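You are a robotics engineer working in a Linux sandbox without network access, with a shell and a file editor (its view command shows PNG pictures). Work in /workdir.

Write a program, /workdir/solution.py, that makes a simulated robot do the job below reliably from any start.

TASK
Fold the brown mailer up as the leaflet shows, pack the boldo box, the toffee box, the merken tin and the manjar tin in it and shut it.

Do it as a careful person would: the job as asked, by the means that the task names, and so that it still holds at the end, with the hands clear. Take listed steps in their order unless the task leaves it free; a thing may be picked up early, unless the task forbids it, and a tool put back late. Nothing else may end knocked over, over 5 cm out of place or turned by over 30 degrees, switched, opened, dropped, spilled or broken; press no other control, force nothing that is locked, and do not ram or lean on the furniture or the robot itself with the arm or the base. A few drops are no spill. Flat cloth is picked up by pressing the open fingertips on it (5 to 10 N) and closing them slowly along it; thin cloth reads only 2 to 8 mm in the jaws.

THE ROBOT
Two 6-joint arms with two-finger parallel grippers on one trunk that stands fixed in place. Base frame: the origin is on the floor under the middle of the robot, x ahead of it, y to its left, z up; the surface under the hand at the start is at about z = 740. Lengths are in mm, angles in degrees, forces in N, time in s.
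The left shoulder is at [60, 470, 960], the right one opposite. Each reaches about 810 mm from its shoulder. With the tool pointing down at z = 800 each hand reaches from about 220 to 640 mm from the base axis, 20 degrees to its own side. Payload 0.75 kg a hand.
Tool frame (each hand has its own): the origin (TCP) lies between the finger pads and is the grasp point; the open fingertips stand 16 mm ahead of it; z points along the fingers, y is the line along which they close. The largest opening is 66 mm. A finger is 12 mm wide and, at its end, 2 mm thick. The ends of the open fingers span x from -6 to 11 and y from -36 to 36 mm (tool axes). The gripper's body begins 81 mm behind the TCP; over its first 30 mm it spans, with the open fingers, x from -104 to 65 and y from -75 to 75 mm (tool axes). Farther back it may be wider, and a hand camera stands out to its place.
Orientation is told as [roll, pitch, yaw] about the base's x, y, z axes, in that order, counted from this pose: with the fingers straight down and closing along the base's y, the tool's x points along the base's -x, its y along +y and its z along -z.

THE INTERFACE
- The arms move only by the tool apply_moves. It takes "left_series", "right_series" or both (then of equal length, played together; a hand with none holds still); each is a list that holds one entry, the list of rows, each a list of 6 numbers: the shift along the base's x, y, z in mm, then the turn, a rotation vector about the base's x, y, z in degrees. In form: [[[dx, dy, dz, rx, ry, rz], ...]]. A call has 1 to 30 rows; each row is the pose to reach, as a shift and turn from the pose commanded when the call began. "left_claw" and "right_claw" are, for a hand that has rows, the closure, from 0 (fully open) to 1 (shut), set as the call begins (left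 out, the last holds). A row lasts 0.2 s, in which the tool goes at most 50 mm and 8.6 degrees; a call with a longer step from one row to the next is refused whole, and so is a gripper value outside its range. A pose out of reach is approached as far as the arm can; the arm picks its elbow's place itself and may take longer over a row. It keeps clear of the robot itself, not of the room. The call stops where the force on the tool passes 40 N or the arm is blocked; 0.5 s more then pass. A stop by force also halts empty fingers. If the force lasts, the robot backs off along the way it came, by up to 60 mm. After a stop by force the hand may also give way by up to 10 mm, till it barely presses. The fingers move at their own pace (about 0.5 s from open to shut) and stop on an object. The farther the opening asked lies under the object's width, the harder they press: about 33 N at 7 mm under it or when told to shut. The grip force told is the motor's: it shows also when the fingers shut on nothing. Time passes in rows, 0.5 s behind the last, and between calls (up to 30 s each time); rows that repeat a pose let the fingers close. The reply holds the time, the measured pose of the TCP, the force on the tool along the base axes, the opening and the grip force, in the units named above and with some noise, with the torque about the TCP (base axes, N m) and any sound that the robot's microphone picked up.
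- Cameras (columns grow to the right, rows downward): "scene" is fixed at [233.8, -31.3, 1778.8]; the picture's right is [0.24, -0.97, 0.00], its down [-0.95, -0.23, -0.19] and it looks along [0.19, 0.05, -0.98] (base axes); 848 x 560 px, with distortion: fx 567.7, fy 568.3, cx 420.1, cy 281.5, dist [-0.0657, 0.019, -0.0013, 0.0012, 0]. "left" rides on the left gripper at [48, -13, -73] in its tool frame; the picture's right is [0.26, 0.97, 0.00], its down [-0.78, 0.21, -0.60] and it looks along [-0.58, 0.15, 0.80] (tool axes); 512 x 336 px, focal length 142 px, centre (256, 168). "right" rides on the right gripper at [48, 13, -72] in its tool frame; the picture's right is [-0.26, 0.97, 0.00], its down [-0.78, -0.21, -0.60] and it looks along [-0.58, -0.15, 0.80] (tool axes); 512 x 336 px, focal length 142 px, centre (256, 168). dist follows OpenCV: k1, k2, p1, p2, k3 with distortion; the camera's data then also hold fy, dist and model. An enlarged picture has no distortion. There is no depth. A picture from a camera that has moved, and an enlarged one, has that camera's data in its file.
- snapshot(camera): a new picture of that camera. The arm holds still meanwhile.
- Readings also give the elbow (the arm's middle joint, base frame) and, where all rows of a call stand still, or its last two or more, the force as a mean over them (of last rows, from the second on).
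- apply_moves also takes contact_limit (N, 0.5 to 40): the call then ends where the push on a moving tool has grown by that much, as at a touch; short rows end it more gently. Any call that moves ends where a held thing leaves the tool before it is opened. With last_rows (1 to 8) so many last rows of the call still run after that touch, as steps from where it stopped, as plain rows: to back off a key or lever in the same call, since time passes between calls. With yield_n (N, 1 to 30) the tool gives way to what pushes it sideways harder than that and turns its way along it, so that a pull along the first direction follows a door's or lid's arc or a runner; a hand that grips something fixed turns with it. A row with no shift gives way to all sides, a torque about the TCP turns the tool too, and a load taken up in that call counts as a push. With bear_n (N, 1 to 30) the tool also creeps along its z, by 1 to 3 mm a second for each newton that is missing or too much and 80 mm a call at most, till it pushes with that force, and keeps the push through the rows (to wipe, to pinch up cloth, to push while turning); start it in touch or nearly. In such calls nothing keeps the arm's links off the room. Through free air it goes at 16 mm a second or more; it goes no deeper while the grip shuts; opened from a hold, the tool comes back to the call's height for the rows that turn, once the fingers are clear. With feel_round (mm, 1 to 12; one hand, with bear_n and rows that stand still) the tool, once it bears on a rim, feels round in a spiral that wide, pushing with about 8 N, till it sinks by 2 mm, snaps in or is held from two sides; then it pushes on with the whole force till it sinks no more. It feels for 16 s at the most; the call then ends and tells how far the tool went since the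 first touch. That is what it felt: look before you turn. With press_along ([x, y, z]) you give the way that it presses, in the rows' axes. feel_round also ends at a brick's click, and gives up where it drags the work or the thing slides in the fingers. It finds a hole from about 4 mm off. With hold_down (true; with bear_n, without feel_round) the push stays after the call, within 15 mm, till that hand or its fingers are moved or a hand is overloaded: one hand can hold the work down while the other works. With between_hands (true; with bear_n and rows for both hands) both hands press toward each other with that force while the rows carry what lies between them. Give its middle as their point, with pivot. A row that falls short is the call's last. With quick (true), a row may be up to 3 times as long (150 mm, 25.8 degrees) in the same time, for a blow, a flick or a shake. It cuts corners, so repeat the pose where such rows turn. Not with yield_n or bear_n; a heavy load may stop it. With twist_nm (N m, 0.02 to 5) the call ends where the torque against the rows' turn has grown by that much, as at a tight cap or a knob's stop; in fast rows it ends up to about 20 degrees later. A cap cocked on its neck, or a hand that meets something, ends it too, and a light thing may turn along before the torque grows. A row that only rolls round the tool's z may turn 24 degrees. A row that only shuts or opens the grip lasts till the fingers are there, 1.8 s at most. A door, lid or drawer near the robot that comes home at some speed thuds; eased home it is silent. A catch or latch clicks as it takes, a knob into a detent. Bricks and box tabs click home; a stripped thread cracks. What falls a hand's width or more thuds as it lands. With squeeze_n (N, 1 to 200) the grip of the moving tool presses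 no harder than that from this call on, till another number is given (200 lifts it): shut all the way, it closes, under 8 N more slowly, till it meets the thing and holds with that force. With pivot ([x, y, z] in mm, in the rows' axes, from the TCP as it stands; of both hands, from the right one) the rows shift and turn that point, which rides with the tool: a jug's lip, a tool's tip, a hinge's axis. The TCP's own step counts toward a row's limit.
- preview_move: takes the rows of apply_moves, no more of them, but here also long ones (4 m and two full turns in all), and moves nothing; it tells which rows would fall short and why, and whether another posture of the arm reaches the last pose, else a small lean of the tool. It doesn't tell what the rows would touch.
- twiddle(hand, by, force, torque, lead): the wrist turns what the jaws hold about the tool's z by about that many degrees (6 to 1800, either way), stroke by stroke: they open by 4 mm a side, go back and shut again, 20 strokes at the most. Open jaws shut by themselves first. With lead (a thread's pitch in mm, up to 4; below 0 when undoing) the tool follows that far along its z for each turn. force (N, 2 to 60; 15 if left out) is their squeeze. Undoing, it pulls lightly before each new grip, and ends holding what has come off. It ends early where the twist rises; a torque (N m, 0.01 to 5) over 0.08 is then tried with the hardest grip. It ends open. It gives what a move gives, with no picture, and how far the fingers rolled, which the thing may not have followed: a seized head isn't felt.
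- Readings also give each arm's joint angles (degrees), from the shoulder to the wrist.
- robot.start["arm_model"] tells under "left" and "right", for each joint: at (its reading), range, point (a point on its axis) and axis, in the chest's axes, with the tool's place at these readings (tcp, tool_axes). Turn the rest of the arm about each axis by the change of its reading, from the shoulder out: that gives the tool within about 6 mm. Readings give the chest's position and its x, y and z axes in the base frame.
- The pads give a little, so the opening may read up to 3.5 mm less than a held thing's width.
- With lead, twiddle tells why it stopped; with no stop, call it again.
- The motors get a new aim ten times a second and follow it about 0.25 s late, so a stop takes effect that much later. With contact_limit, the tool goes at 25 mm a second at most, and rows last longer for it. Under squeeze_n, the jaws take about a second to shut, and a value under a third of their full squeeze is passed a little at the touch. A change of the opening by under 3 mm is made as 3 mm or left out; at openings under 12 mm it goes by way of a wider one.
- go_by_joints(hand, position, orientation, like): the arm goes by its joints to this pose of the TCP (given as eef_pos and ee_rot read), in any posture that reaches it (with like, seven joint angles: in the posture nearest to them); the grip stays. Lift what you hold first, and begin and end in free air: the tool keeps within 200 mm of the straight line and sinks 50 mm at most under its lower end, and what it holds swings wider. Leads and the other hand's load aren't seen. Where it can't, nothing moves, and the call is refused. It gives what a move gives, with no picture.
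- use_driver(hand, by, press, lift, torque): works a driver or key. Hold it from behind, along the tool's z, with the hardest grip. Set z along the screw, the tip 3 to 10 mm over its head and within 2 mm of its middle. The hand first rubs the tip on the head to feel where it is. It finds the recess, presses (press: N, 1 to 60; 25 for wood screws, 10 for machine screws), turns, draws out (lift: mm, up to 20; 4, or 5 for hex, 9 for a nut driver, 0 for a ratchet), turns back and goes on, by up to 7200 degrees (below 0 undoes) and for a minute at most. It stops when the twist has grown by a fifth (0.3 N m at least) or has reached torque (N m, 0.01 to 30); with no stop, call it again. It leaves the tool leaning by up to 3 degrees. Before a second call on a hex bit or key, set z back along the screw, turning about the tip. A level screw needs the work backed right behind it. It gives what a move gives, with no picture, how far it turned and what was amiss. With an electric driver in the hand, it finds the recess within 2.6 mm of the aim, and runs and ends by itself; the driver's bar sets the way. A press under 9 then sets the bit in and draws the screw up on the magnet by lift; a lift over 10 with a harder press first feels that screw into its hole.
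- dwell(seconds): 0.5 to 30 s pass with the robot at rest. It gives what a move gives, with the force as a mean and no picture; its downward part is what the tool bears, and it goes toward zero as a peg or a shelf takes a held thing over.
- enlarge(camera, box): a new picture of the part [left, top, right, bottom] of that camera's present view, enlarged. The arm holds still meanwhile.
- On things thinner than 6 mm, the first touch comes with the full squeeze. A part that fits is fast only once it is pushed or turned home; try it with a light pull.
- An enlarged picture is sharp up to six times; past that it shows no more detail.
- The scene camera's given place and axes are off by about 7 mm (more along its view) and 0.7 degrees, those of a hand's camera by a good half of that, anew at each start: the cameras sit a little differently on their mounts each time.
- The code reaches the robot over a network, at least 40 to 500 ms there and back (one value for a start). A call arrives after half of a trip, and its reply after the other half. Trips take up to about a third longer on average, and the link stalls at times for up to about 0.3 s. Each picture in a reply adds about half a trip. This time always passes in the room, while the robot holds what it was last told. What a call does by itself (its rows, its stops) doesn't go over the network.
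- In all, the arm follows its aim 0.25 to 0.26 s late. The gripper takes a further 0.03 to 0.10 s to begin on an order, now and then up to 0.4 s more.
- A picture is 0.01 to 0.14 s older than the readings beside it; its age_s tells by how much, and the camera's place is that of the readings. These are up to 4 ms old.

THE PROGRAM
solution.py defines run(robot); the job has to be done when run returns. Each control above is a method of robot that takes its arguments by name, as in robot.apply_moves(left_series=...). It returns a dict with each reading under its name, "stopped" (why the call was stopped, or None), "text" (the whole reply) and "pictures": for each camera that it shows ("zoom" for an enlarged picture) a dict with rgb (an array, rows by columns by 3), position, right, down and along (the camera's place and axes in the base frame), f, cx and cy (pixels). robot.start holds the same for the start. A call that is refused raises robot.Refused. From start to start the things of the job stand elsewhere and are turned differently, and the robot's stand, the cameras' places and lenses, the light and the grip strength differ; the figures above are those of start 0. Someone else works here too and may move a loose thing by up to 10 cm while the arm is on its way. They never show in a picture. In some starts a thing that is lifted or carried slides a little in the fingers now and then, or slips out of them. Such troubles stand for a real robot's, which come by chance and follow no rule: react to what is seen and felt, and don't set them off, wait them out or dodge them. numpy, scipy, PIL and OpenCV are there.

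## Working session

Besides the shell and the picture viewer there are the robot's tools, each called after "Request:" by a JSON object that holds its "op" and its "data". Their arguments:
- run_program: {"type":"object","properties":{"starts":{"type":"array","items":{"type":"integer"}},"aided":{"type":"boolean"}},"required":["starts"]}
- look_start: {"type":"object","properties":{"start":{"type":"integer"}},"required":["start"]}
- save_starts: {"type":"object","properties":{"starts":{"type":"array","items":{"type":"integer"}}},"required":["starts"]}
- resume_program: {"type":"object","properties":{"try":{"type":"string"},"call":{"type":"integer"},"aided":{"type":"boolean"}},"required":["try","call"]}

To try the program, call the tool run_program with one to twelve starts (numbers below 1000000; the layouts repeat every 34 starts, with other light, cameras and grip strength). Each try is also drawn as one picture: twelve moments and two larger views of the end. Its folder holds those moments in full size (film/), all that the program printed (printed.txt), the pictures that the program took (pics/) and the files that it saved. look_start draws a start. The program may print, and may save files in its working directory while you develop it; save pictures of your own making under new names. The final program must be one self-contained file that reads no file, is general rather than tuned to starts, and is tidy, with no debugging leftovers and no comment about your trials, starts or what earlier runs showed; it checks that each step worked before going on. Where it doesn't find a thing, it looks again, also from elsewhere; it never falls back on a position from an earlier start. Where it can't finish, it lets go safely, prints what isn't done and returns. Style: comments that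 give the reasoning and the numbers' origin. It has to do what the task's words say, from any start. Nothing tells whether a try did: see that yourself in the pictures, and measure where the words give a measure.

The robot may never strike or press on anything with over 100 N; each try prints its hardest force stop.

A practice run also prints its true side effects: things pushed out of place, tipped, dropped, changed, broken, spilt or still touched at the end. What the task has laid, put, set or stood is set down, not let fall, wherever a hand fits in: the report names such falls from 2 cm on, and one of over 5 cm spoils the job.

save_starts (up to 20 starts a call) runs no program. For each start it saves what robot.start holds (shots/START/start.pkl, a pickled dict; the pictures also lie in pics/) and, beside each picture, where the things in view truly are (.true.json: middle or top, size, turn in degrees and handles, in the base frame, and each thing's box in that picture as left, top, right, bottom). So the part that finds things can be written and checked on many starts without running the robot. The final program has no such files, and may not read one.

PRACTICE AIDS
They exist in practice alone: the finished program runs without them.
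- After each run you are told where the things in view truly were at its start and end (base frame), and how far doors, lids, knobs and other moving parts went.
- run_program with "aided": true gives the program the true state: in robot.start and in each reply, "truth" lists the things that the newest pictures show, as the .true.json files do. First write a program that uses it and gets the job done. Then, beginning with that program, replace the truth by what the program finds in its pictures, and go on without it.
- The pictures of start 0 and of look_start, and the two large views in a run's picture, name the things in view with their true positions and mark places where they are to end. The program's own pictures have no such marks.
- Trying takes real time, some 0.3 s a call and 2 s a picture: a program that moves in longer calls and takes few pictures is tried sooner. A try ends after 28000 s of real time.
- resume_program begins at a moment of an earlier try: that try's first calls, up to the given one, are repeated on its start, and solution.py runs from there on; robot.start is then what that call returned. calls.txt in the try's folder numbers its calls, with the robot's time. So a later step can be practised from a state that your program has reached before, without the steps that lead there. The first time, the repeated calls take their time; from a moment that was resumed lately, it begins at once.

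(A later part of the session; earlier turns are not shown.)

View /workdir/tmp/m0.png

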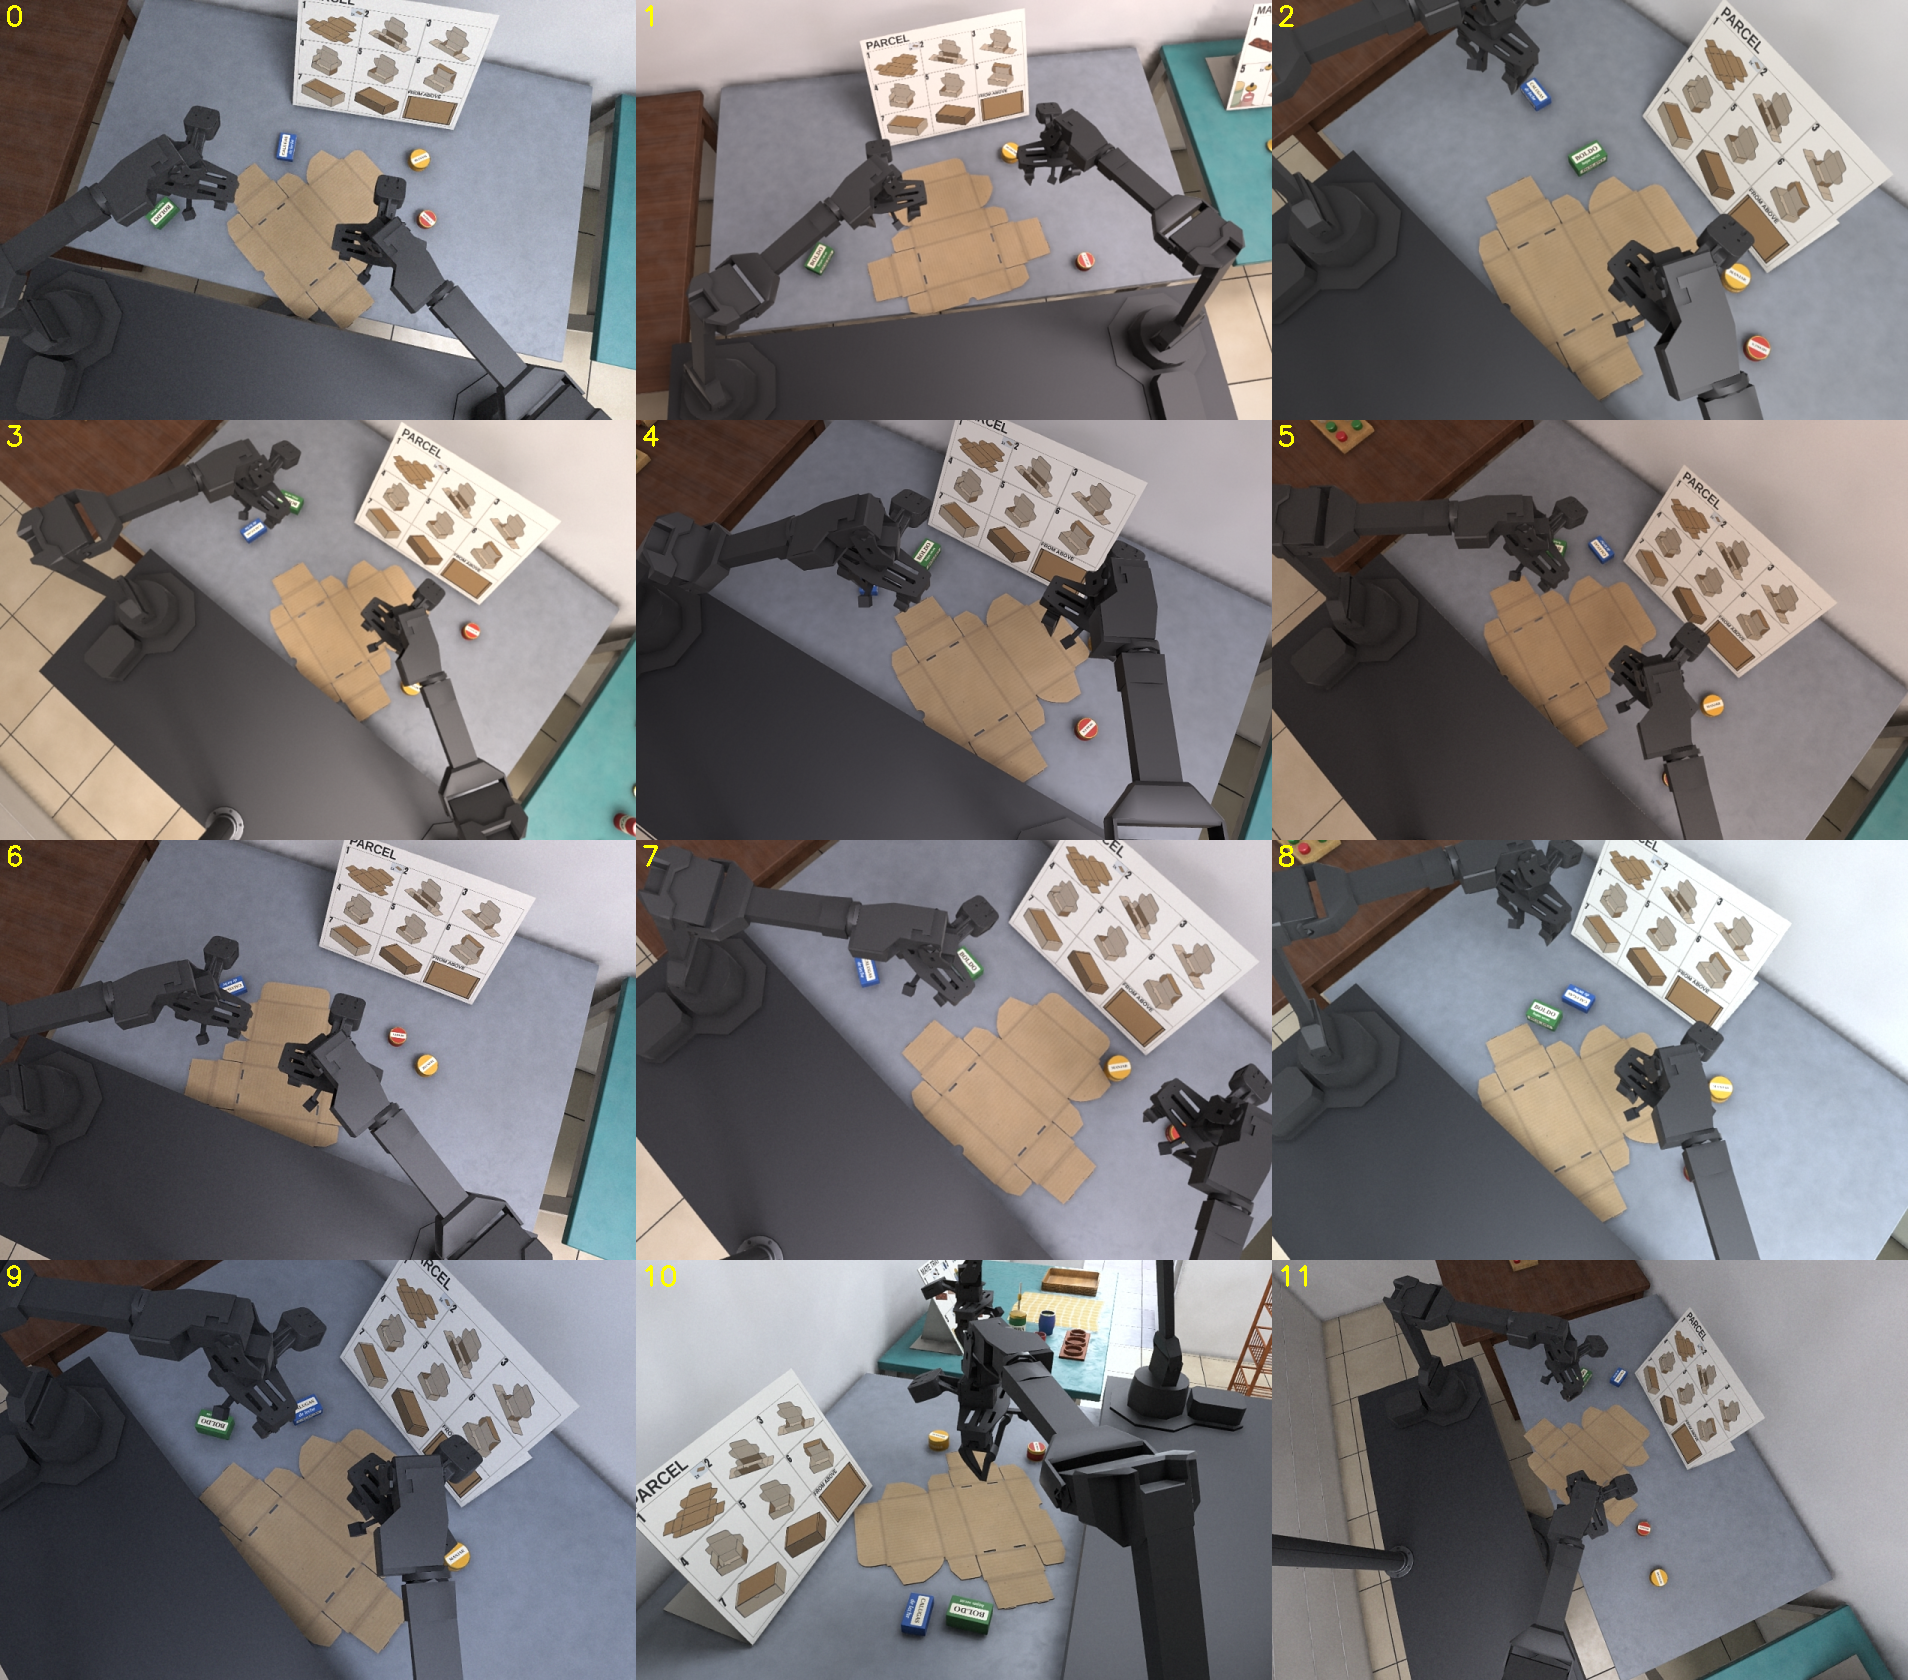

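View /workdir/tmp/leaf.png

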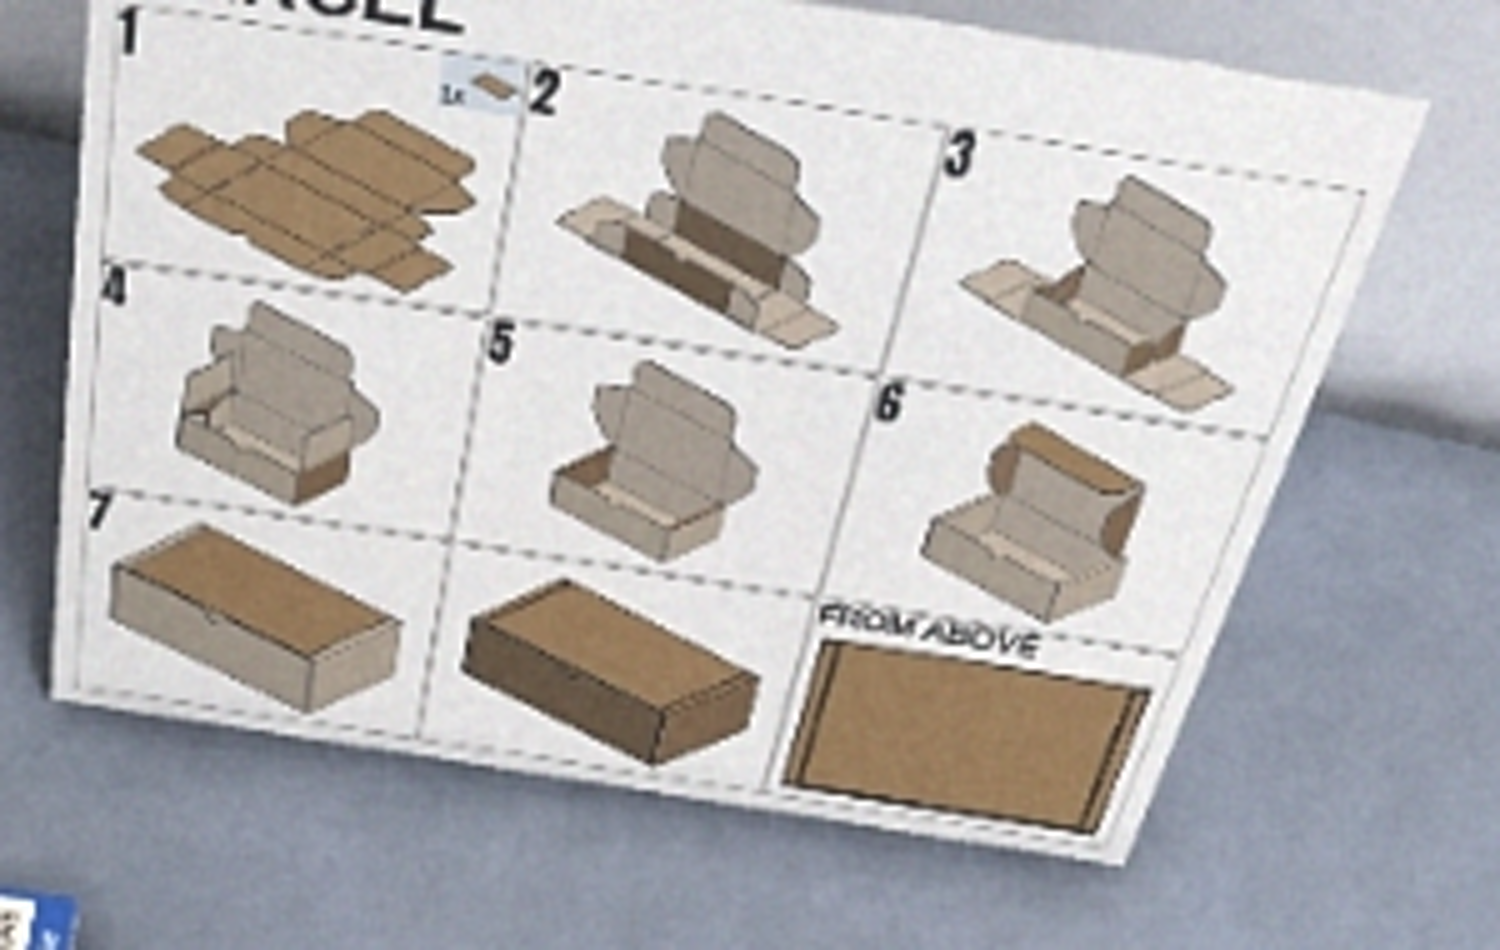

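View /workdir/tmp/m1.png

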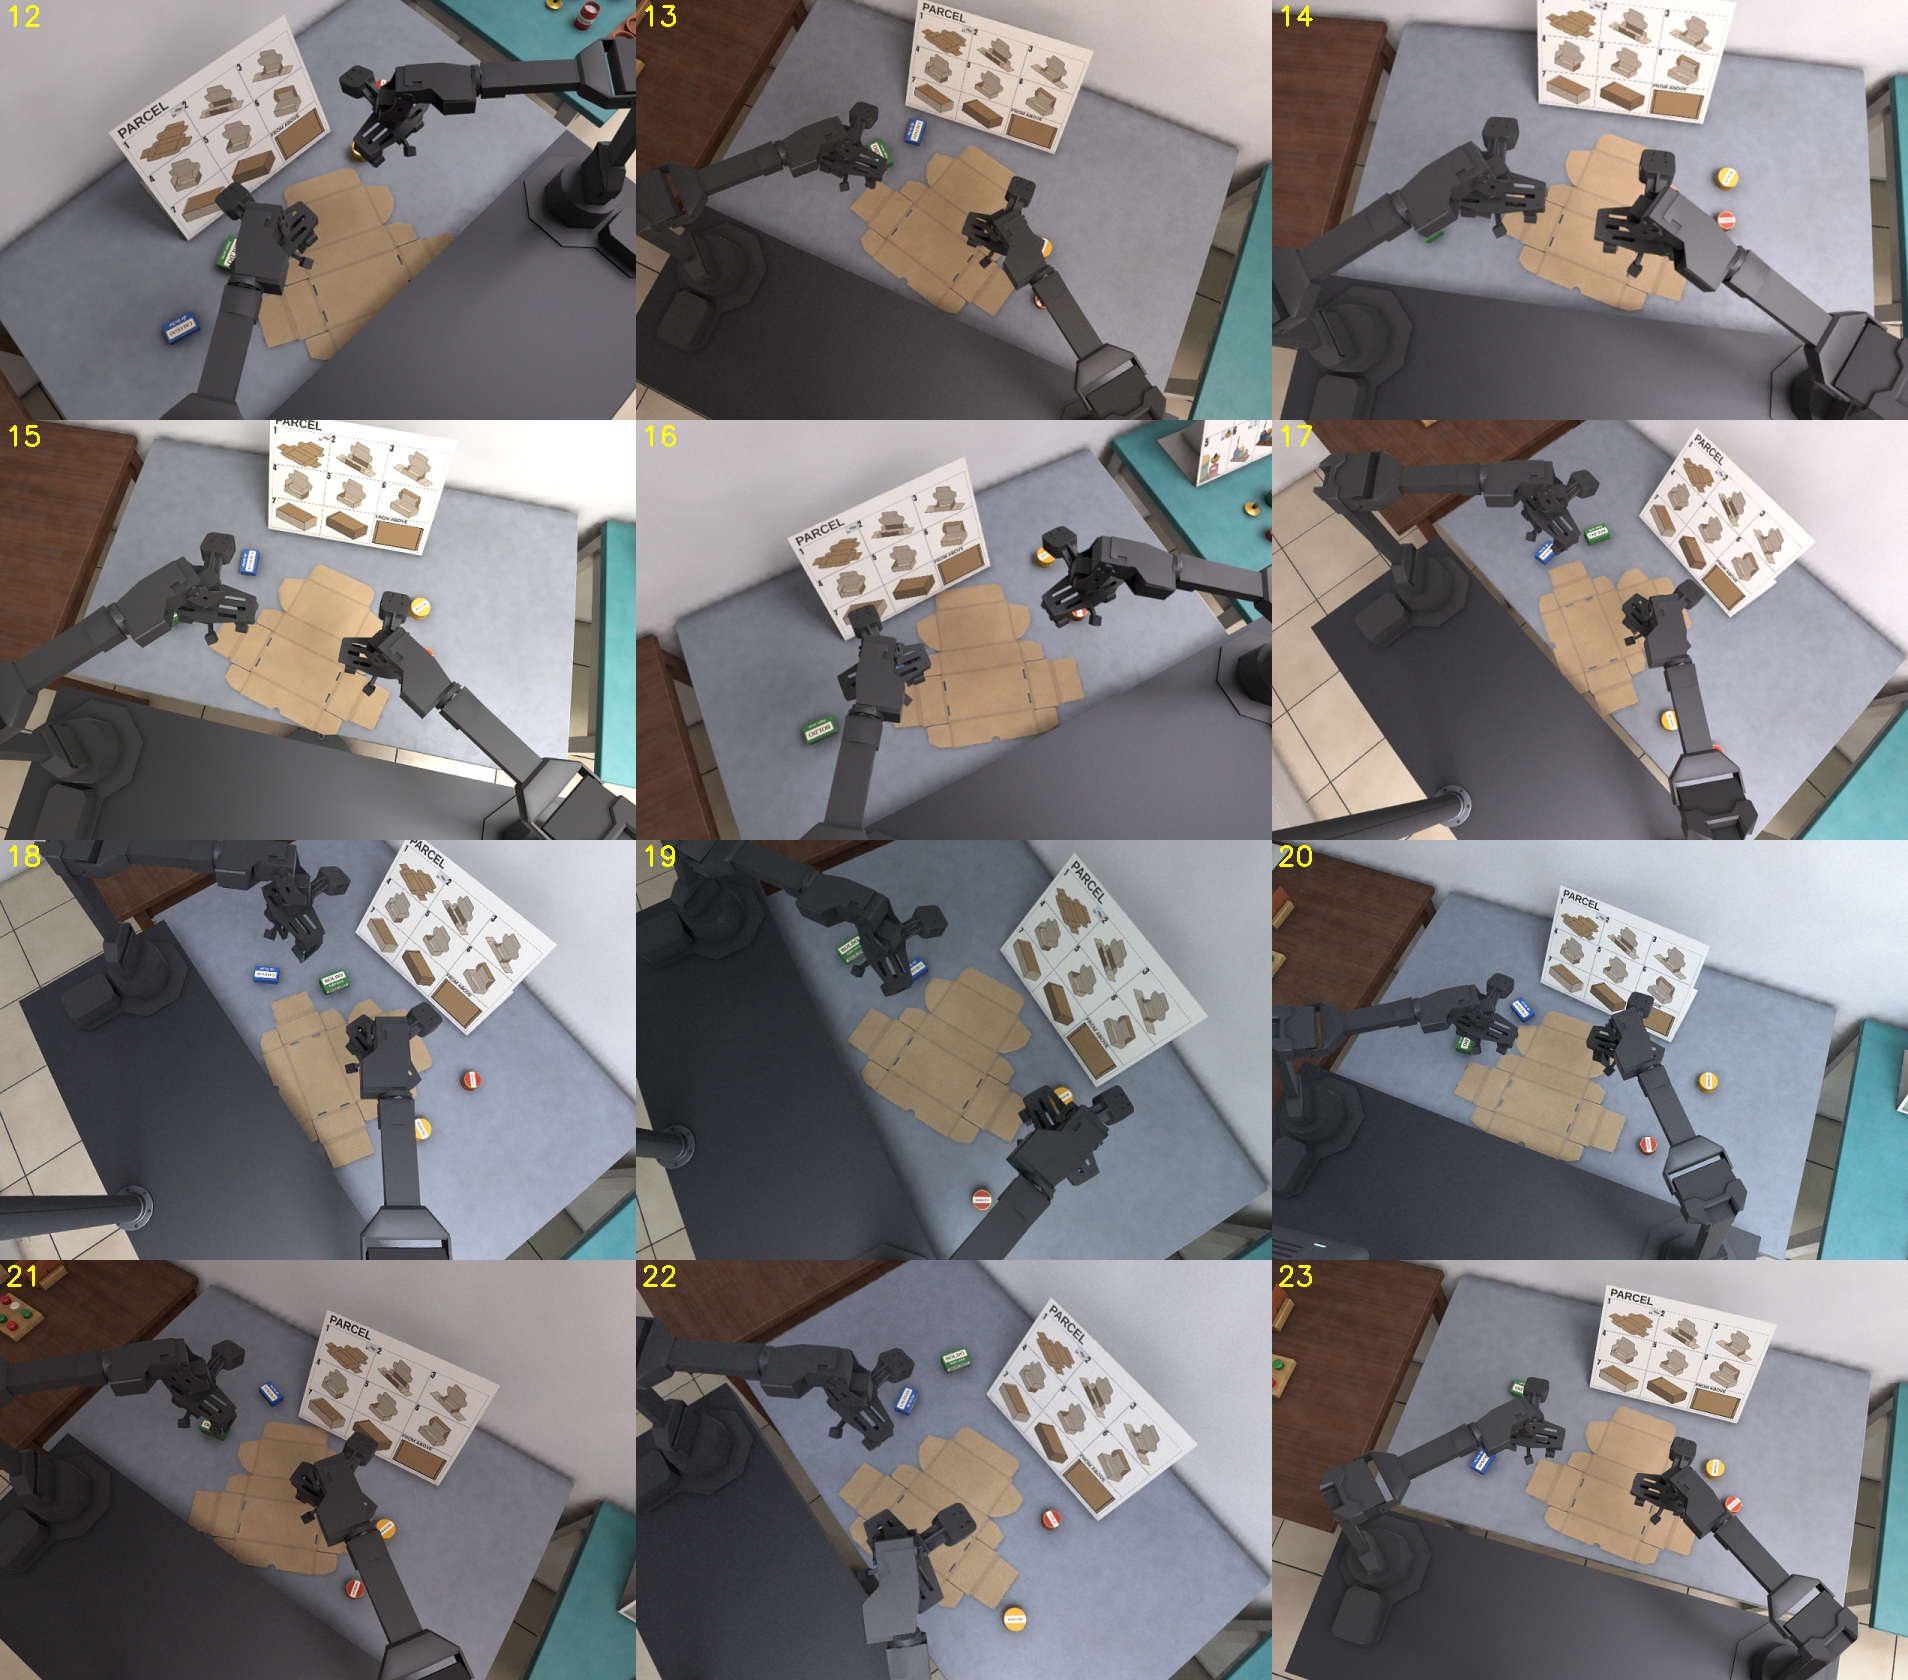

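View /workdir/tmp/m2.png

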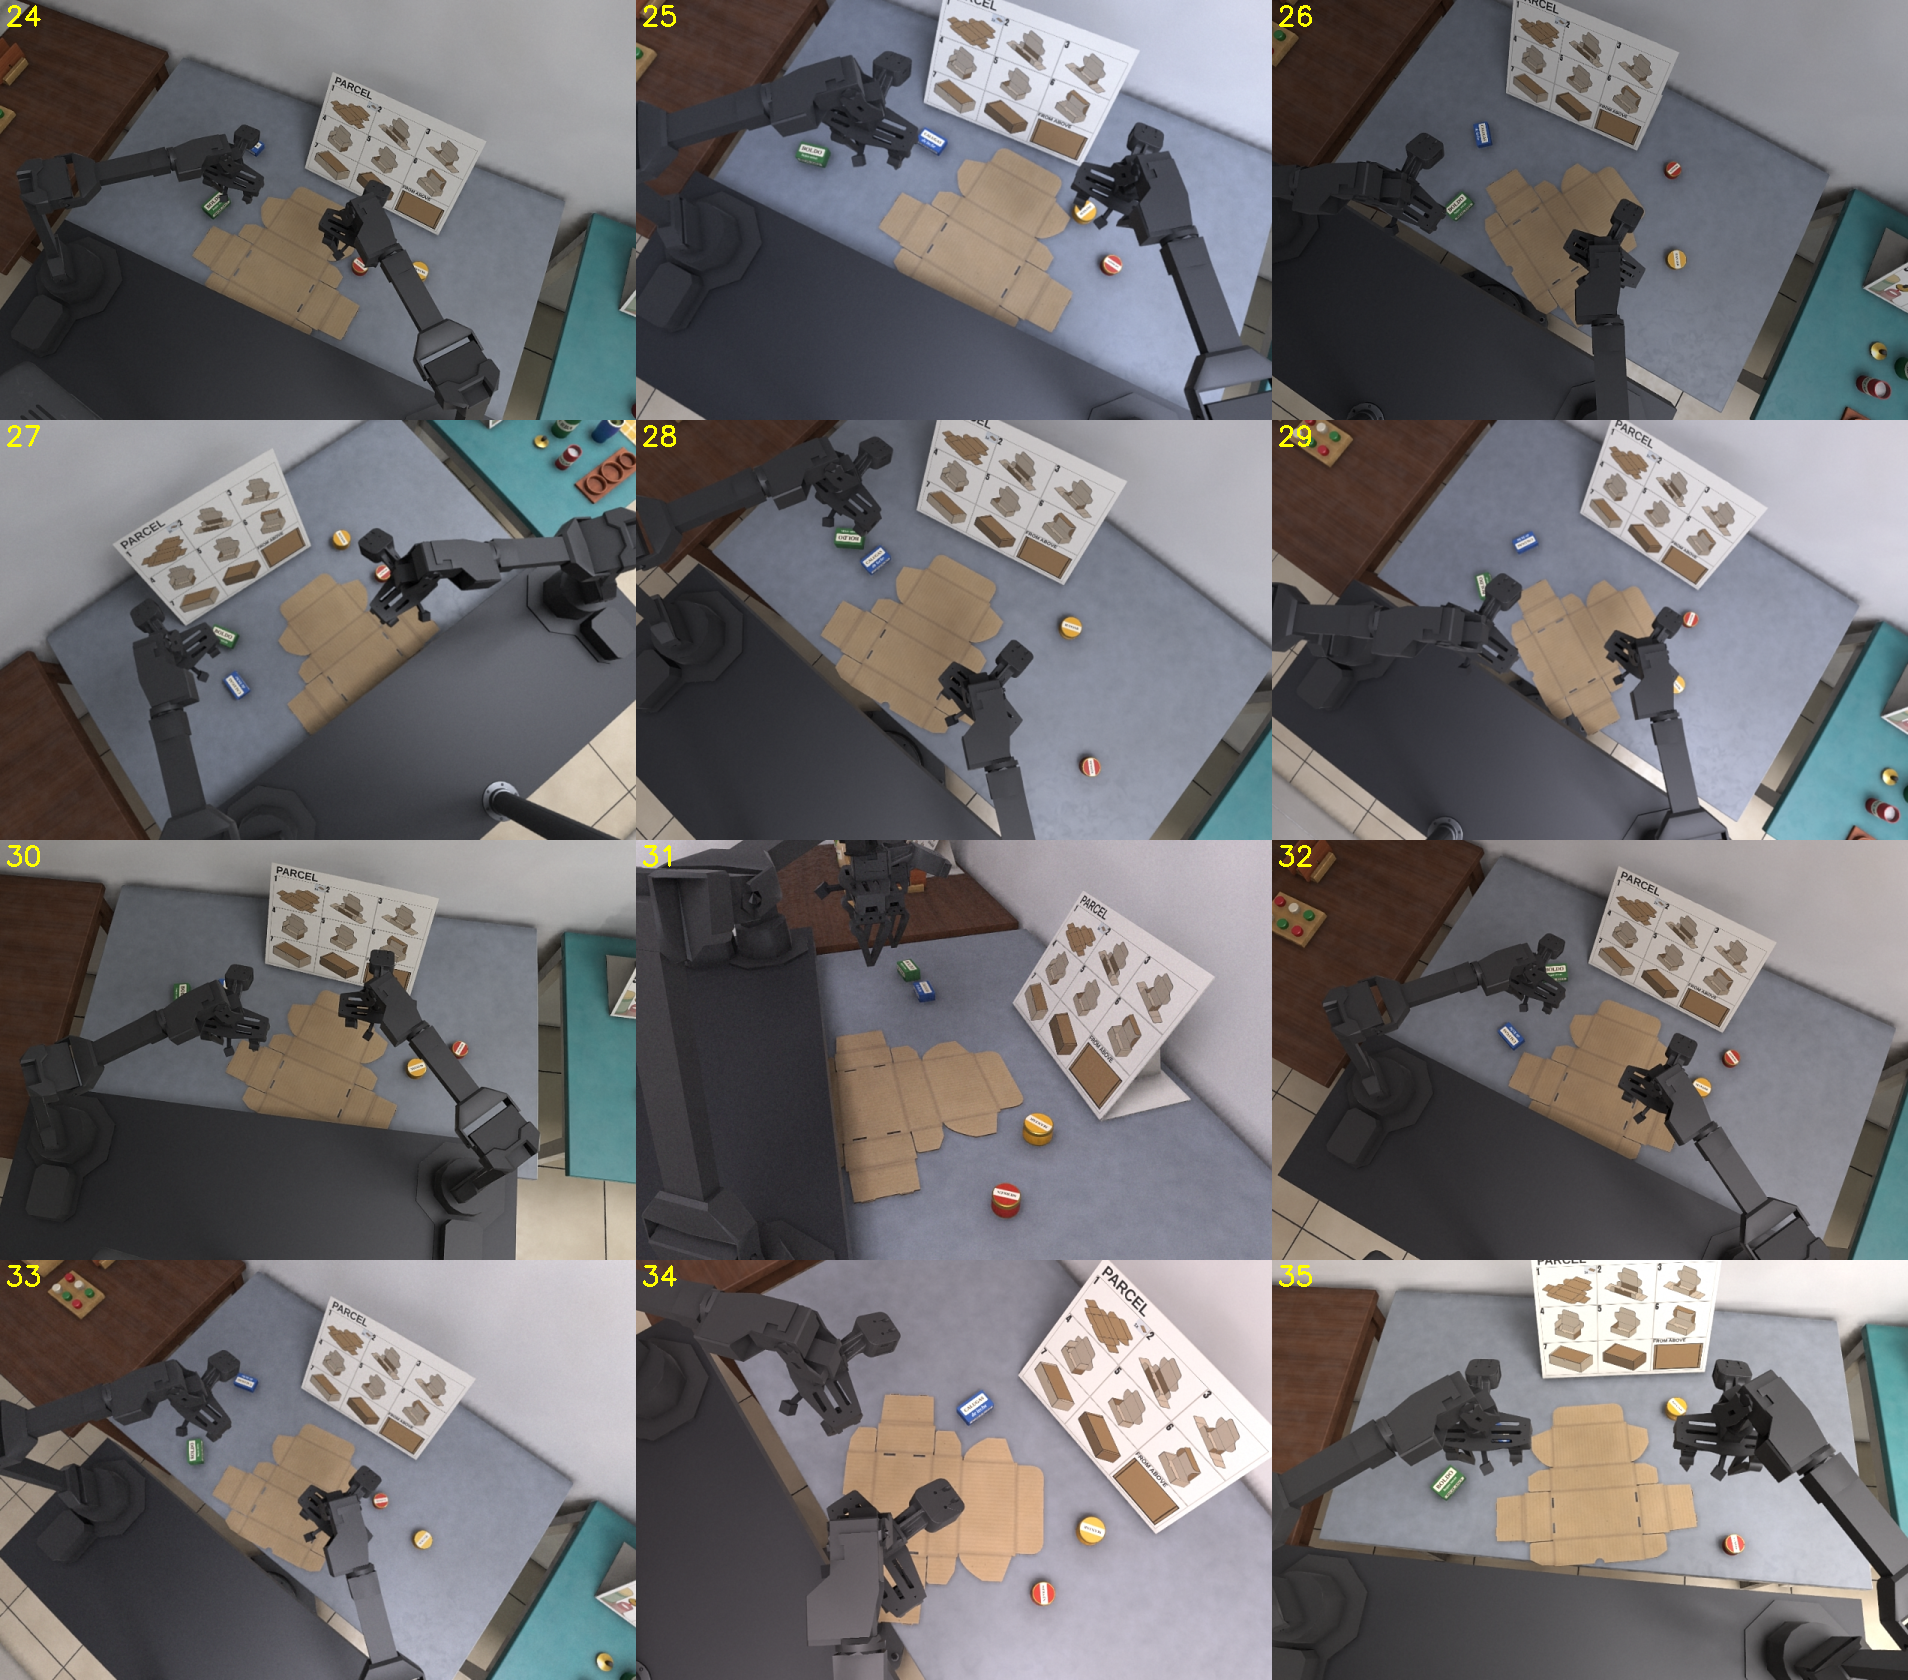

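```bash
cd /workdir && python3 -c "
import json,pickle,numpy as np
np.set_printoptions(precision=0,suppress=True,linewidth=200)
for i in range(36):
    T={}
    for c in ['scene','left','right']:
        for t in json.load(open(f'shots/{i}/pics/000_{c}.true.json'))['things']: T[t['name']]=t
    s=pickle.load(open(f'shots/{i}/start.pkl','rb'))
    p=s['pictures']['scene']
    m=T['brown mailer']
    print(i,m['centre'],m['size'],m['yaw'],'|',[ (n[:3],[int(x) for x in T[n]['centre']],int(T[n]['yaw'])) for n in ['boldo box','toffee box','merken tin','manjar tin'] if n in T],'cam',p['position'],int(p['f']),p['rgb'].shape[:2], len(T), s['chest position'])
"
```

```text
0 [347.0, 40.0, 741.0] [206.0, 113.0, 3.0] -126.0 | [('bol', [343, 378, 755], 150), ('tof', [577, 122, 751], 4), ('mer', [473, -253, 755], -121), ('man', [618, -209, 755], 127)] cam [ 234.  -31. 1779.] 567 (560, 848) 16 [-0.2, -0.1, 960.1]
1 [333.0, -65.0, 741.0] [206.0, 113.0, 3.0] -81.0 | [('bol', [368, 284, 755], -32), ('tof', [501, 174, 751], -113), ('mer', [282, -374, 755], 11), ('man', [609, -241, 755], -136)] cam [ -76.   14. 2014.] 703 (560, 848) 16 [0.0, 0.1, 960.1]
2 [288.0, 151.0, 741.0] [206.0, 113.0, 3.0] -107.0 | [('bol', [510, 290, 755], -14), ('tof', [547, 485, 751], -101), ('mer', [442, -199, 755], 106), ('man', [521, -90, 755], -78)] cam [ 132.  -81. 1726.] 703 (560, 848) 16 [-0.0, -0.0, 960.0]
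3 [301.0, 95.0, 741.0] [206.0, 113.0, 3.0] -109.0 | [('bol', [537, 434, 755], 104), ('tof', [406, 459, 751], 166), ('mer', [555, -187, 755], 100), ('man', [338, -149, 755], 102)] cam [ 144.   10. 1775.] 519 (560, 848) 16 [-0.1, 0.2, 960.0]
4 [304.0, -147.0, 741.0] [206.0, 113.0, 3.0] -118.0 | [('bol', [534, 96, 755], 1), ('tof', [410, 175, 751], 30), ('mer', [347, -405, 755], 161), ('man', [540, -354, 755], -169)] cam [  63. -260. 1692.] 614 (560, 848) 16 [0.2, 0.0, 960.1]
5 [282.0, 135.0, 741.0] [206.0, 113.0, 3.0] -108.0 | [('bol', [504, 330, 755], 119), ('tof', [590, 232, 751], 79), ('mer', [277, -277, 755], 27), ('man', [467, -241, 755], -31)] cam [ 187. -103. 1731.] 544 (560, 848) 16 [-0.1, -0.1, 960.0]
6 [270.0, 22.0, 741.0] [206.0, 113.0, 3.0] -77.0 | [('bol', [429, 362, 755], -2), ('tof', [470, 234, 751], 134), ('mer', [499, -197, 755], 103), ('man', [456, -286, 755], 149)] cam [ 155. -121. 1791.] 583 (560, 848) 16 [0.0, 0.1, 959.9]
7 [309.0, -96.0, 741.0] [206.0, 113.0, 3.0] -87.0 | [('bol', [482, 172, 755], -95), ('tof', [318, 315, 751], -118), ('mer', [538, -390, 755], -109), ('man', [548, -212, 755], -35)] cam [ 150. -128. 1802.] 686 (560, 848) 16 [-0.0, -0.1, 959.9]
8 [260.0, 106.0, 741.0] [206.0, 113.0, 3.0] -109.0 | [('bol', [420, 282, 755], -74), ('tof', [504, 256, 751], 103), ('mer', [377, -177, 755], 17), ('man', [544, -110, 755], -55)] cam [ 124. -127. 1738.] 646 (560, 848) 16 [-0.2, -0.2, 960.1]
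9 [271.0, 31.0, 741.0] [206.0, 113.0, 3.0] -80.0 | [('bol', [298, 351, 755], 125), ('tof', [465, 261, 751], -12), ('mer', [411, -192, 755], -80), ('man', [486, -163, 755], -6)] cam [ 174. -142. 1687.] 663 (560, 848) 16 [-0.1, 0.1, 960.1]
10 [362.0, -86.0, 741.0] [206.0, 113.0, 3.0] -60.0 | [('bol', [335, 170, 755], 2), ('tof', [419, 192, 751], 97), ('mer', [310, -313, 755], -71), ('man', [546, -286, 755], 173)] cam [ 221.  638. 1435.] 644 (560, 848) 16 [0.0, 0.1, 959.9]
11 [384.0, 99.0, 741.0] [206.0, 113.0, 3.0] -67.0 | [('bol', [527, 422, 755], 37), ('tof', [656, 379, 751], -144), ('mer', [498, -167, 755], 143), ('man', [478, -317, 755], 85)] cam [ 284. -234. 1733.] 416 (560, 848) 16 [-0.0, -0.1, 960.0]
12 [243.0, -43.0, 741.0] [206.0, 113.0, 3.0] -113.0 | [('bol', [482, 114, 755], 118), ('tof', [432, 291, 751], 77), ('mer', [563, -426, 755], -55), ('man', [476, -268, 755], -85)] cam [  97.  222. 1808.] 696 (560, 848) 16 [0.0, 0.0, 960.0]
13 [327.0, 55.0, 741.0] [206.0, 113.0, 3.0] -103.0 | [('bol', [488, 275, 755], 49), ('tof', [586, 220, 751], -172), ('mer', [309, -247, 755], -25), ('man', [425, -197, 755], 1)] cam [  95. -118. 2032.] 703 (560, 848) 16 [0.1, 0.1, 960.0]
14 [333.0, 17.0, 741.0] [206.0, 113.0, 3.0] -104.0 | [('bol', [327, 416, 755], 42), ('tof', [390, 308, 751], 103), ('mer', [424, -280, 755], 101), ('man', [530, -280, 755], 155)] cam [ 137.    0. 1772.] 597 (560, 848) 16 [0.0, -0.0, 960.1]
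15 [344.0, 85.0, 741.0] [206.0, 113.0, 3.0] -105.0 | [('bol', [422, 418, 755], 140), ('tof', [595, 272, 751], -176), ('mer', [436, -213, 755], -88), ('man', [558, -184, 755], -45)] cam [ 178.   -8. 1729.] 544 (560, 848) 16 [-0.0, 0.2, 960.1]
16 [326.0, 84.0, 741.0] [206.0, 113.0, 3.0] -108.0 | [('bol', [416, 470, 755], 89), ('tof', [502, 244, 751], 147), ('mer', [403, -215, 755], 154), ('man', [573, -221, 755], -86)] cam [ 152.  272. 1802.] 601 (560, 848) 16 [-0.0, 0.1, 960.1]
17 [323.0, 120.0, 741.0] [206.0, 113.0, 3.0] -112.0 | [('bol', [545, 337, 755], 161), ('tof', [393, 392, 751], -172), ('mer', [335, -331, 755], 109), ('man', [310, -199, 755], 62)] cam [  94. -136. 1758.] 515 (560, 848) 16 [-0.0, 0.1, 959.9]
18 [291.0, 43.0, 741.0] [206.0, 113.0, 3.0] -103.0 | [('bol', [465, 224, 755], -11), ('tof', [329, 349, 751], 139), ('mer', [583, -188, 755], -124), ('man', [405, -208, 755], -101)] cam [ 138. -192. 1711.] 535 (560, 848) 16 [0.0, -0.0, 960.0]
19 [359.0, -94.0, 741.0] [206.0, 113.0, 3.0] -60.0 | [('bol', [315, 292, 755], 10), ('tof', [426, 164, 751], -170), ('mer', [311, -391, 755], -29), ('man', [578, -286, 755], -179)] cam [ 274. -320. 1719.] 565 (560, 848) 16 [-0.0, 0.2, 959.9]
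20 [313.0, 2.0, 741.0] [206.0, 113.0, 3.0] -90.0 | [('bol', [413, 261, 755], -174), ('tof', [558, 157, 751], 59), ('mer', [308, -301, 755], -153), ('man', [527, -396, 755], -165)] cam [ -69. -298. 2042.] 703 (560, 848) 16 [0.1, -0.1, 959.9]
21 [313.0, 46.0, 741.0] [206.0, 113.0, 3.0] -64.0 | [('bol', [422, 344, 755], 102), ('tof', [598, 285, 751], 72), ('mer', [279, -195, 755], -168), ('man', [440, -180, 755], 162)] cam [ 148. -166. 1689.] 528 (560, 848) 16 [-0.0, -0.1, 960.0]
22 [362.0, 36.0, 741.0] [206.0, 113.0, 3.0] -72.0 | [('bol', [689, 359, 755], -14), ('tof', [518, 340, 751], 32), ('mer', [613, -116, 755], 81), ('man', [405, -237, 755], -35)] cam [ 296. -150. 1760.] 595 (560, 848) 16 [-0.0, -0.0, 960.1]
23 [358.0, -11.0, 741.0] [206.0, 113.0, 3.0] -96.0 | [('bol', [606, 305, 755], 84), ('tof', [384, 352, 751], 166), ('mer', [440, -312, 755], -35), ('man', [524, -247, 755], -176)] cam [  14.  -30. 2076.] 703 (560, 848) 16 [-0.0, -0.0, 960.1]
24 [285.0, 55.0, 741.0] [206.0, 113.0, 3.0] -95.0 | [('bol', [410, 296, 755], -17), ('tof', [626, 300, 751], -101), ('mer', [410, -136, 755], 73), ('man', [459, -279, 755], -92)] cam [ -56. -231. 2053.] 703 (560, 848) 16 [-0.0, -0.0, 960.3]
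25 [284.0, -40.0, 741.0] [206.0, 113.0, 3.0] -96.0 | [('bol', [346, 418, 755], -79), ('tof', [502, 173, 751], -97), ('mer', [400, -322, 755], 79), ('man', [491, -224, 755], -26)] cam [  79.  -97. 1755.] 610 (560, 848) 16 [0.1, -0.2, 959.8]
26 [357.0, -134.0, 741.0] [206.0, 113.0, 3.0] -116.0 | [('bol', [329, 123, 755], -15), ('tof', [536, 183, 751], -137), ('mer', [711, -334, 755], 161), ('man', [495, -454, 755], -145)] cam [ 298. -284. 1750.] 502 (560, 848) 16 [0.1, -0.0, 960.1]
27 [233.0, 42.0, 741.0] [206.0, 113.0, 3.0] -88.0 | [('bol', [526, 301, 755], -150), ('tof', [397, 347, 751], 1), ('mer', [406, -156, 755], 93), ('man', [557, -126, 755], -8)] cam [ 212.  209. 1754.] 502 (560, 848) 16 [-0.0, -0.0, 959.9]
28 [332.0, 84.0, 741.0] [206.0, 113.0, 3.0] -79.0 | [('bol', [467, 410, 755], 126), ('tof', [468, 322, 751], -8), ('mer', [422, -382, 755], -134), ('man', [646, -150, 755], -68)] cam [ 279.  -88. 1802.] 600 (560, 848) 16 [0.0, 0.0, 959.9]
29 [333.0, 8.0, 741.0] [206.0, 113.0, 3.0] -118.0 | [('bol', [367, 314, 755], 50), ('tof', [540, 295, 751], 151), ('mer', [611, -229, 755], -169), ('man', [433, -289, 755], 75)] cam [ 314.  -81. 1740.] 467 (560, 848) 16 [-0.1, 0.3, 959.9]
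30 [276.0, -87.0, 741.0] [206.0, 113.0, 3.0] -107.0 | [('bol', [488, 300, 755], -170), ('tof', [520, 184, 751], -176), ('mer', [427, -469, 755], 154), ('man', [360, -358, 755], 116)] cam [ -55. -161. 2107.] 703 (560, 848) 16 [-0.0, 0.0, 960.0]
31 [244.0, -64.0, 741.0] [206.0, 113.0, 3.0] -91.0 | [('bol', [412, 409, 755], -82), ('tof', [428, 292, 751], -88), ('mer', [404, -356, 755], 148), ('man', [507, -235, 755], 123)] cam [ 218. -756. 1345.] 651 (560, 848) 16 [0.1, 0.0, 960.1]
32 [283.0, 16.0, 741.0] [206.0, 113.0, 3.0] -86.0 | [('bol', [555, 277, 755], -59), ('tof', [338, 295, 751], 68), ('mer', [544, -257, 755], 60), ('man', [434, -216, 755], -90)] cam [  14. -103. 2081.] 703 (560, 848) 16 [-0.1, -0.0, 960.1]
33 [335.0, 77.0, 741.0] [206.0, 113.0, 3.0] -79.0 | [('bol', [306, 412, 755], 46), ('tof', [574, 447, 751], 106), ('mer', [528, -107, 755], -43), ('man', [512, -264, 755], -6)] cam [ 260.  -80. 1777.] 480 (560, 848) 16 [0.0, -0.2, 959.9]
34 [347.0, 40.0, 741.0] [206.0, 113.0, 3.0] -126.0 | [('bol', [343, 378, 755], 150), ('tof', [577, 122, 751], 4), ('mer', [473, -253, 755], -121), ('man', [618, -209, 755], 127)] cam [ 310. -204. 1754.] 703 (560, 848) 16 [-0.1, 0.2, 960.1]
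35 [333.0, -65.0, 741.0] [206.0, 113.0, 3.0] -81.0 | [('bol', [368, 284, 755], -32), ('tof', [501, 174, 751], -113), ('mer', [282, -374, 755], 11), ('man', [609, -240, 755], -136)] cam [  74.  -70. 1698.] 578 (560, 848) 16 [0.2, -0.2, 960.0]
```

```bash
cd /workdir && python3 -c "
import json,pickle,numpy as np,collections
np.set_printoptions(precision=1,suppress=True,linewidth=200)
A=collections.defaultdict(lambda: collections.defaultdict(list))
for i in range(34):
    T={}
    for c in ['scene','left','right']:
        for t in json.load(open(f'shots/{i}/pics/000_{c}.true.json'))['things']: T[t['name']]=t
    m=T['brown mailer']; c=np.array(m['centre']); a=np.radians(m['yaw']+90)
    R=np.array([[np.cos(a),np.sin(a),0],[-np.sin(a),np.cos(a),0],[0,0,1]])
    for n,t in T.items():
        if 'mailer' not in n: continue
        for k in ['centre','pivot','top']:
            if k in t: A[n][k].append(R@(np.array(t[k])-c))
        if 'handles' in t: A[n]['h'].append(R@(np.array(t['handles'][0])-c))
        if 'axis' in t: A[n]['ax'].append(R@np.array(t['axis']))
        if 'shut_open' in t: A[n]['so'].append(np.array(t['shut_open']))
for n in sorted(A): print(n,len(next(iter(A[n].values()))),{k:np.mean(v,0) for k,v in A[n].items()})
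"

```

```text
brown mailer 34 {'centre': array([0., 0., 0.])}
brown mailer back wall 25 {'centre': array([86.2,  0. ,  0. ]), 'pivot': array([56.5, -0. ,  0. ]), 'ax': array([ 0., -1.,  0.]), 'so': array([90.,  0.])}
brown mailer front wall 8 {'centre': array([-85.6,   0.1,   0. ]), 'pivot': array([-56.5,   0.1,   0. ]), 'ax': array([-0.,  1.,  0.]), 'so': array([90.,  0.])}
brown mailer inside 34 {'top': array([ 4. , -0.1,  2. ])}
brown mailer left back ear 23 {'centre': array([ 84.9, 124.9,   0. ]), 'pivot': array([86.9, 99.8,  0. ]), 'h': array([ 80.9, 144.3,   0. ]), 'ax': array([ 1., -0.,  0.]), 'so': array([90.,  0.])}
brown mailer left front ear 19 {'centre': array([-84.7, 124.7,   0.1]), 'pivot': array([-86.7,  99.8,   0.1]), 'h': array([-80.7, 144.4,   0.1]), 'ax': array([1., 0., 0.]), 'so': array([90.,  0.])}
brown mailer left inner wall 24 {'centre': array([  0., 198.,   0.]), 'pivot': array([  0.2, 169. ,   0. ]), 'h': array([  0.1, 219.4,   0. ]), 'ax': array([ 1., -0.,  0.]), 'so': array([90.,  0.])}
brown mailer left lid wing 16 {'centre': array([171.3, 113.6,   0. ]), 'pivot': array([169. ,  91.8,   0. ]), 'h': array([183.1, 133.8,   0. ]), 'ax': array([ 1., -0.,  0.]), 'so': array([90.,  0.])}
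brown mailer left outer wall 25 {'centre': array([ -0., 133.,   0.]), 'pivot': array([ -0.1, 103.4,   0. ]), 'ax': array([1., 0., 0.]), 'so': array([90.,  0.])}
brown mailer left wall top 26 {'centre': array([ -0.1, 165.8,   0. ]), 'pivot': array([ -0.1, 162.3,   0. ]), 'ax': array([1., 0., 0.]), 'so': array([90.,  0.])}
brown mailer lid 16 {'centre': array([170.5,  -0. ,   0. ]), 'pivot': array([115.4,   0. ,   0. ]), 'ax': array([ 0., -1.,  0.]), 'so': array([90.,  0.])}
brown mailer right back ear 26 {'centre': array([  84.7, -124.9,    0. ]), 'pivot': array([ 86.7, -99.9,   0. ]), 'h': array([  80.8, -144.3,    0. ]), 'ax': array([-1., -0.,  0.]), 'so': array([90.,  0.])}
brown mailer right front ear 19 {'centre': array([ -84.8, -124.8,    0. ]), 'pivot': array([-86.7, -99.7,   0. ]), 'h': array([ -80.8, -144.3,    0. ]), 'ax': array([-1.,  0.,  0.]), 'so': array([90.,  0.])}
brown mailer right inner wall 26 {'centre': array([  -0. , -198.2,    0. ]), 'pivot': array([   0. , -169.1,    0. ]), 'h': array([  -0.1, -219.4,    0. ]), 'ax': array([-1., -0.,  0.]), 'so': array([90.,  0.])}
brown mailer right lid wing 20 {'centre': array([ 171.4, -113.5,    0. ]), 'pivot': array([168.8, -91.9,   0. ]), 'h': array([ 183.1, -133.8,    0. ]), 'ax': array([-1., -0.,  0.]), 'so': array([90.,  0.])}
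brown mailer right outer wall 30 {'centre': array([  -0.1, -132.9,    0. ]), 'pivot': array([  -0.1, -103.3,    0. ]), 'ax': array([-1.,  0.,  0.]), 'so': array([90.,  0.])}
brown mailer right wall top 31 {'centre': array([   0.2, -166. ,    0. ]), 'pivot': array([   0. , -162.2,    0. ]), 'ax': array([-1., -0.,  0.]), 'so': array([90.,  0.])}
brown mailer tuck flap 6 {'centre': array([251.3,   1. ,   0. ]), 'pivot': array([225. ,   0.7,   0. ]), 'h': array([269.4,   1.1,   0. ]), 'ax': array([ 0., -1.,  0.]), 'so': array([90.,  0.])}
```

Request:
{"op": "look_start", "data": {"start": 10}}

```text
t: 0.0
left_eef_pos: [349.1, 43.3, 984.2]
left_ee_rot: [0.7, 0.6, -0.3]
left_contact_force: [-0.1, -0.4, -0.6]
left_wrist_torque: [0.0, -0.06, -0.02]
left_gripper_width: 66.1
left_grip_force: 0.1
left_joint angles: [55.8, 34.5, 0.0, 53.6, 0.1, 92.9, 55.4]
left_elbow: [183.0, 288.9, 1174.1]
right_eef_pos: [469.3, -318.6, 998.3]
right_ee_rot: [-0.4, 0.9, 0.1]
right_contact_force: [-1.8, -1.0, -0.9]
right_wrist_torque: [0.01, -0.02, 0.02]
right_gripper_width: 66.1
right_grip_force: 0.0
right_joint angles: [20.3, 16.3, 0.0, 80.0, -0.1, 84.7, 20.2]
right_elbow: [192.8, -421.2, 1230.9]
chest position: [0.0, 0.1, 959.9]
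chest axes: [[1.0, 0.0, 0.0], [0.0, 1.0, 0.0], [0.0, 0.0, 1.0]]
pictures: runs/003_start10/pics/000_scene.png, runs/003_start10/pics/000_right.png, runs/003_start10/pics/000_left.png
```

```bash
cd /workdir && pip list 2>/dev/null | head -50; which gcc g++ cc; ls runs
cat > solution.py <<'EOF'
import numpy as np, time, pickle
from scipy.spatial.transform import Rotation as Rot

def run(robot):
    s = robot.start
    print(dir(robot))
    def show(r):
        print(r['text']); print({k: (v if k not in ('pictures','text','truth','arm_model') else '..') for k, v in r.items()}, list(r['pictures']))
    L = np.array(s['left_eef_pos']); R = np.array(s['right_eef_pos'])
    dl = np.array([380, 430, 1000]) - L; dr = np.array([380, -430, 1000]) - R
    n = 12
    r = robot.apply_moves(left_series=[[list(dl*(i+1)/n)+[0,0,0] for i in range(n)]], right_series=[[list(dr*(i+1)/n)+[0,0,0] for i in range(n)]])
    show(r)
    r = robot.snapshot(camera='scene'); show(r)
    p = r['pictures']['scene']
    def proj(P):
        d = np.array(P) - p['position']
        return np.array([p['cx'] + p['f']*d@p['right']/(d@p['along']), p['cy'] + p['f']*d@p['down']/(d@p['along'])])
    m = [t for t in s['truth'] if t['name'] == 'brown mailer'][0]
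    a = np.radians(m['yaw']+90)
    c = proj(np.array(m['centre']) + 80*np.array([np.cos(a), np.sin(a), 0]))
    r = robot.enlarge(camera='scene', box=[int(c[0]-170), int(c[1]-135), int(c[0]+170), int(c[1]+135)]); show(r)
    print({k: (v if k != 'rgb' else v.shape) for k, v in r['pictures']['zoom'].items()})
    r = robot.enlarge(camera='scene', box=[340, 0, 600, 160])
    r = robot.preview_move(left_series=[[[0,0,-200,0,0,0],[0,-400,-200,0,0,0],[0,-400,-200,-60,0,0],[0,-400,-200,60,0,0],[400,-400,-200,0,0,0]]]); show(r)
    # look at the right gripper with the scene camera from its sides
    r = robot.apply_moves(right_series=[[[0,30*(i+1),0,7.5*(i+1),0,0] for i in range(12)]]); show(r)
    c = proj(np.array(r['right_eef_pos'])+[0,-60,0])
    r = robot.enlarge(camera='scene', box=[int(c[0]-130), int(c[1]-100), int(c[0]+130), int(c[1]+100)])
    r = robot.apply_moves(right_series=[[[0,0,0,0,0,0]]*3], right_claw=1); show(r)
    r = robot.enlarge(camera='scene', box=[int(c[0]-130), int(c[1]-100), int(c[0]+130), int(c[1]+100)])
    r = robot.apply_moves(right_series=[[[0,0,0,0,7.5*(i+1),0] for i in range(12)]]); show(r)
    r = robot.enlarge(camera='scene', box=[int(c[0]-130), int(c[1]-100), int(c[0]+130), int(c[1]+100)])
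    r = robot.apply_moves(right_series=[[[0,0,0,0,0,0]]*3], right_claw=0); show(r)
    r = robot.enlarge(camera='scene', box=[int(c[0]-130), int(c[1]-100), int(c[0]+130), int(c[1]+100)])
    print(r.get('truth'))
EOF
```

```text
003_start10
which: no gcc in (/usr/local/sbin:/usr/local/bin:/usr/sbin:/usr/bin:/sbin:/bin)
which: no g++ in (/usr/local/sbin:/usr/local/bin:/usr/sbin:/usr/bin:/sbin:/bin)
which: no cc in (/usr/local/sbin:/usr/local/bin:/usr/sbin:/usr/bin:/sbin:/bin)
```

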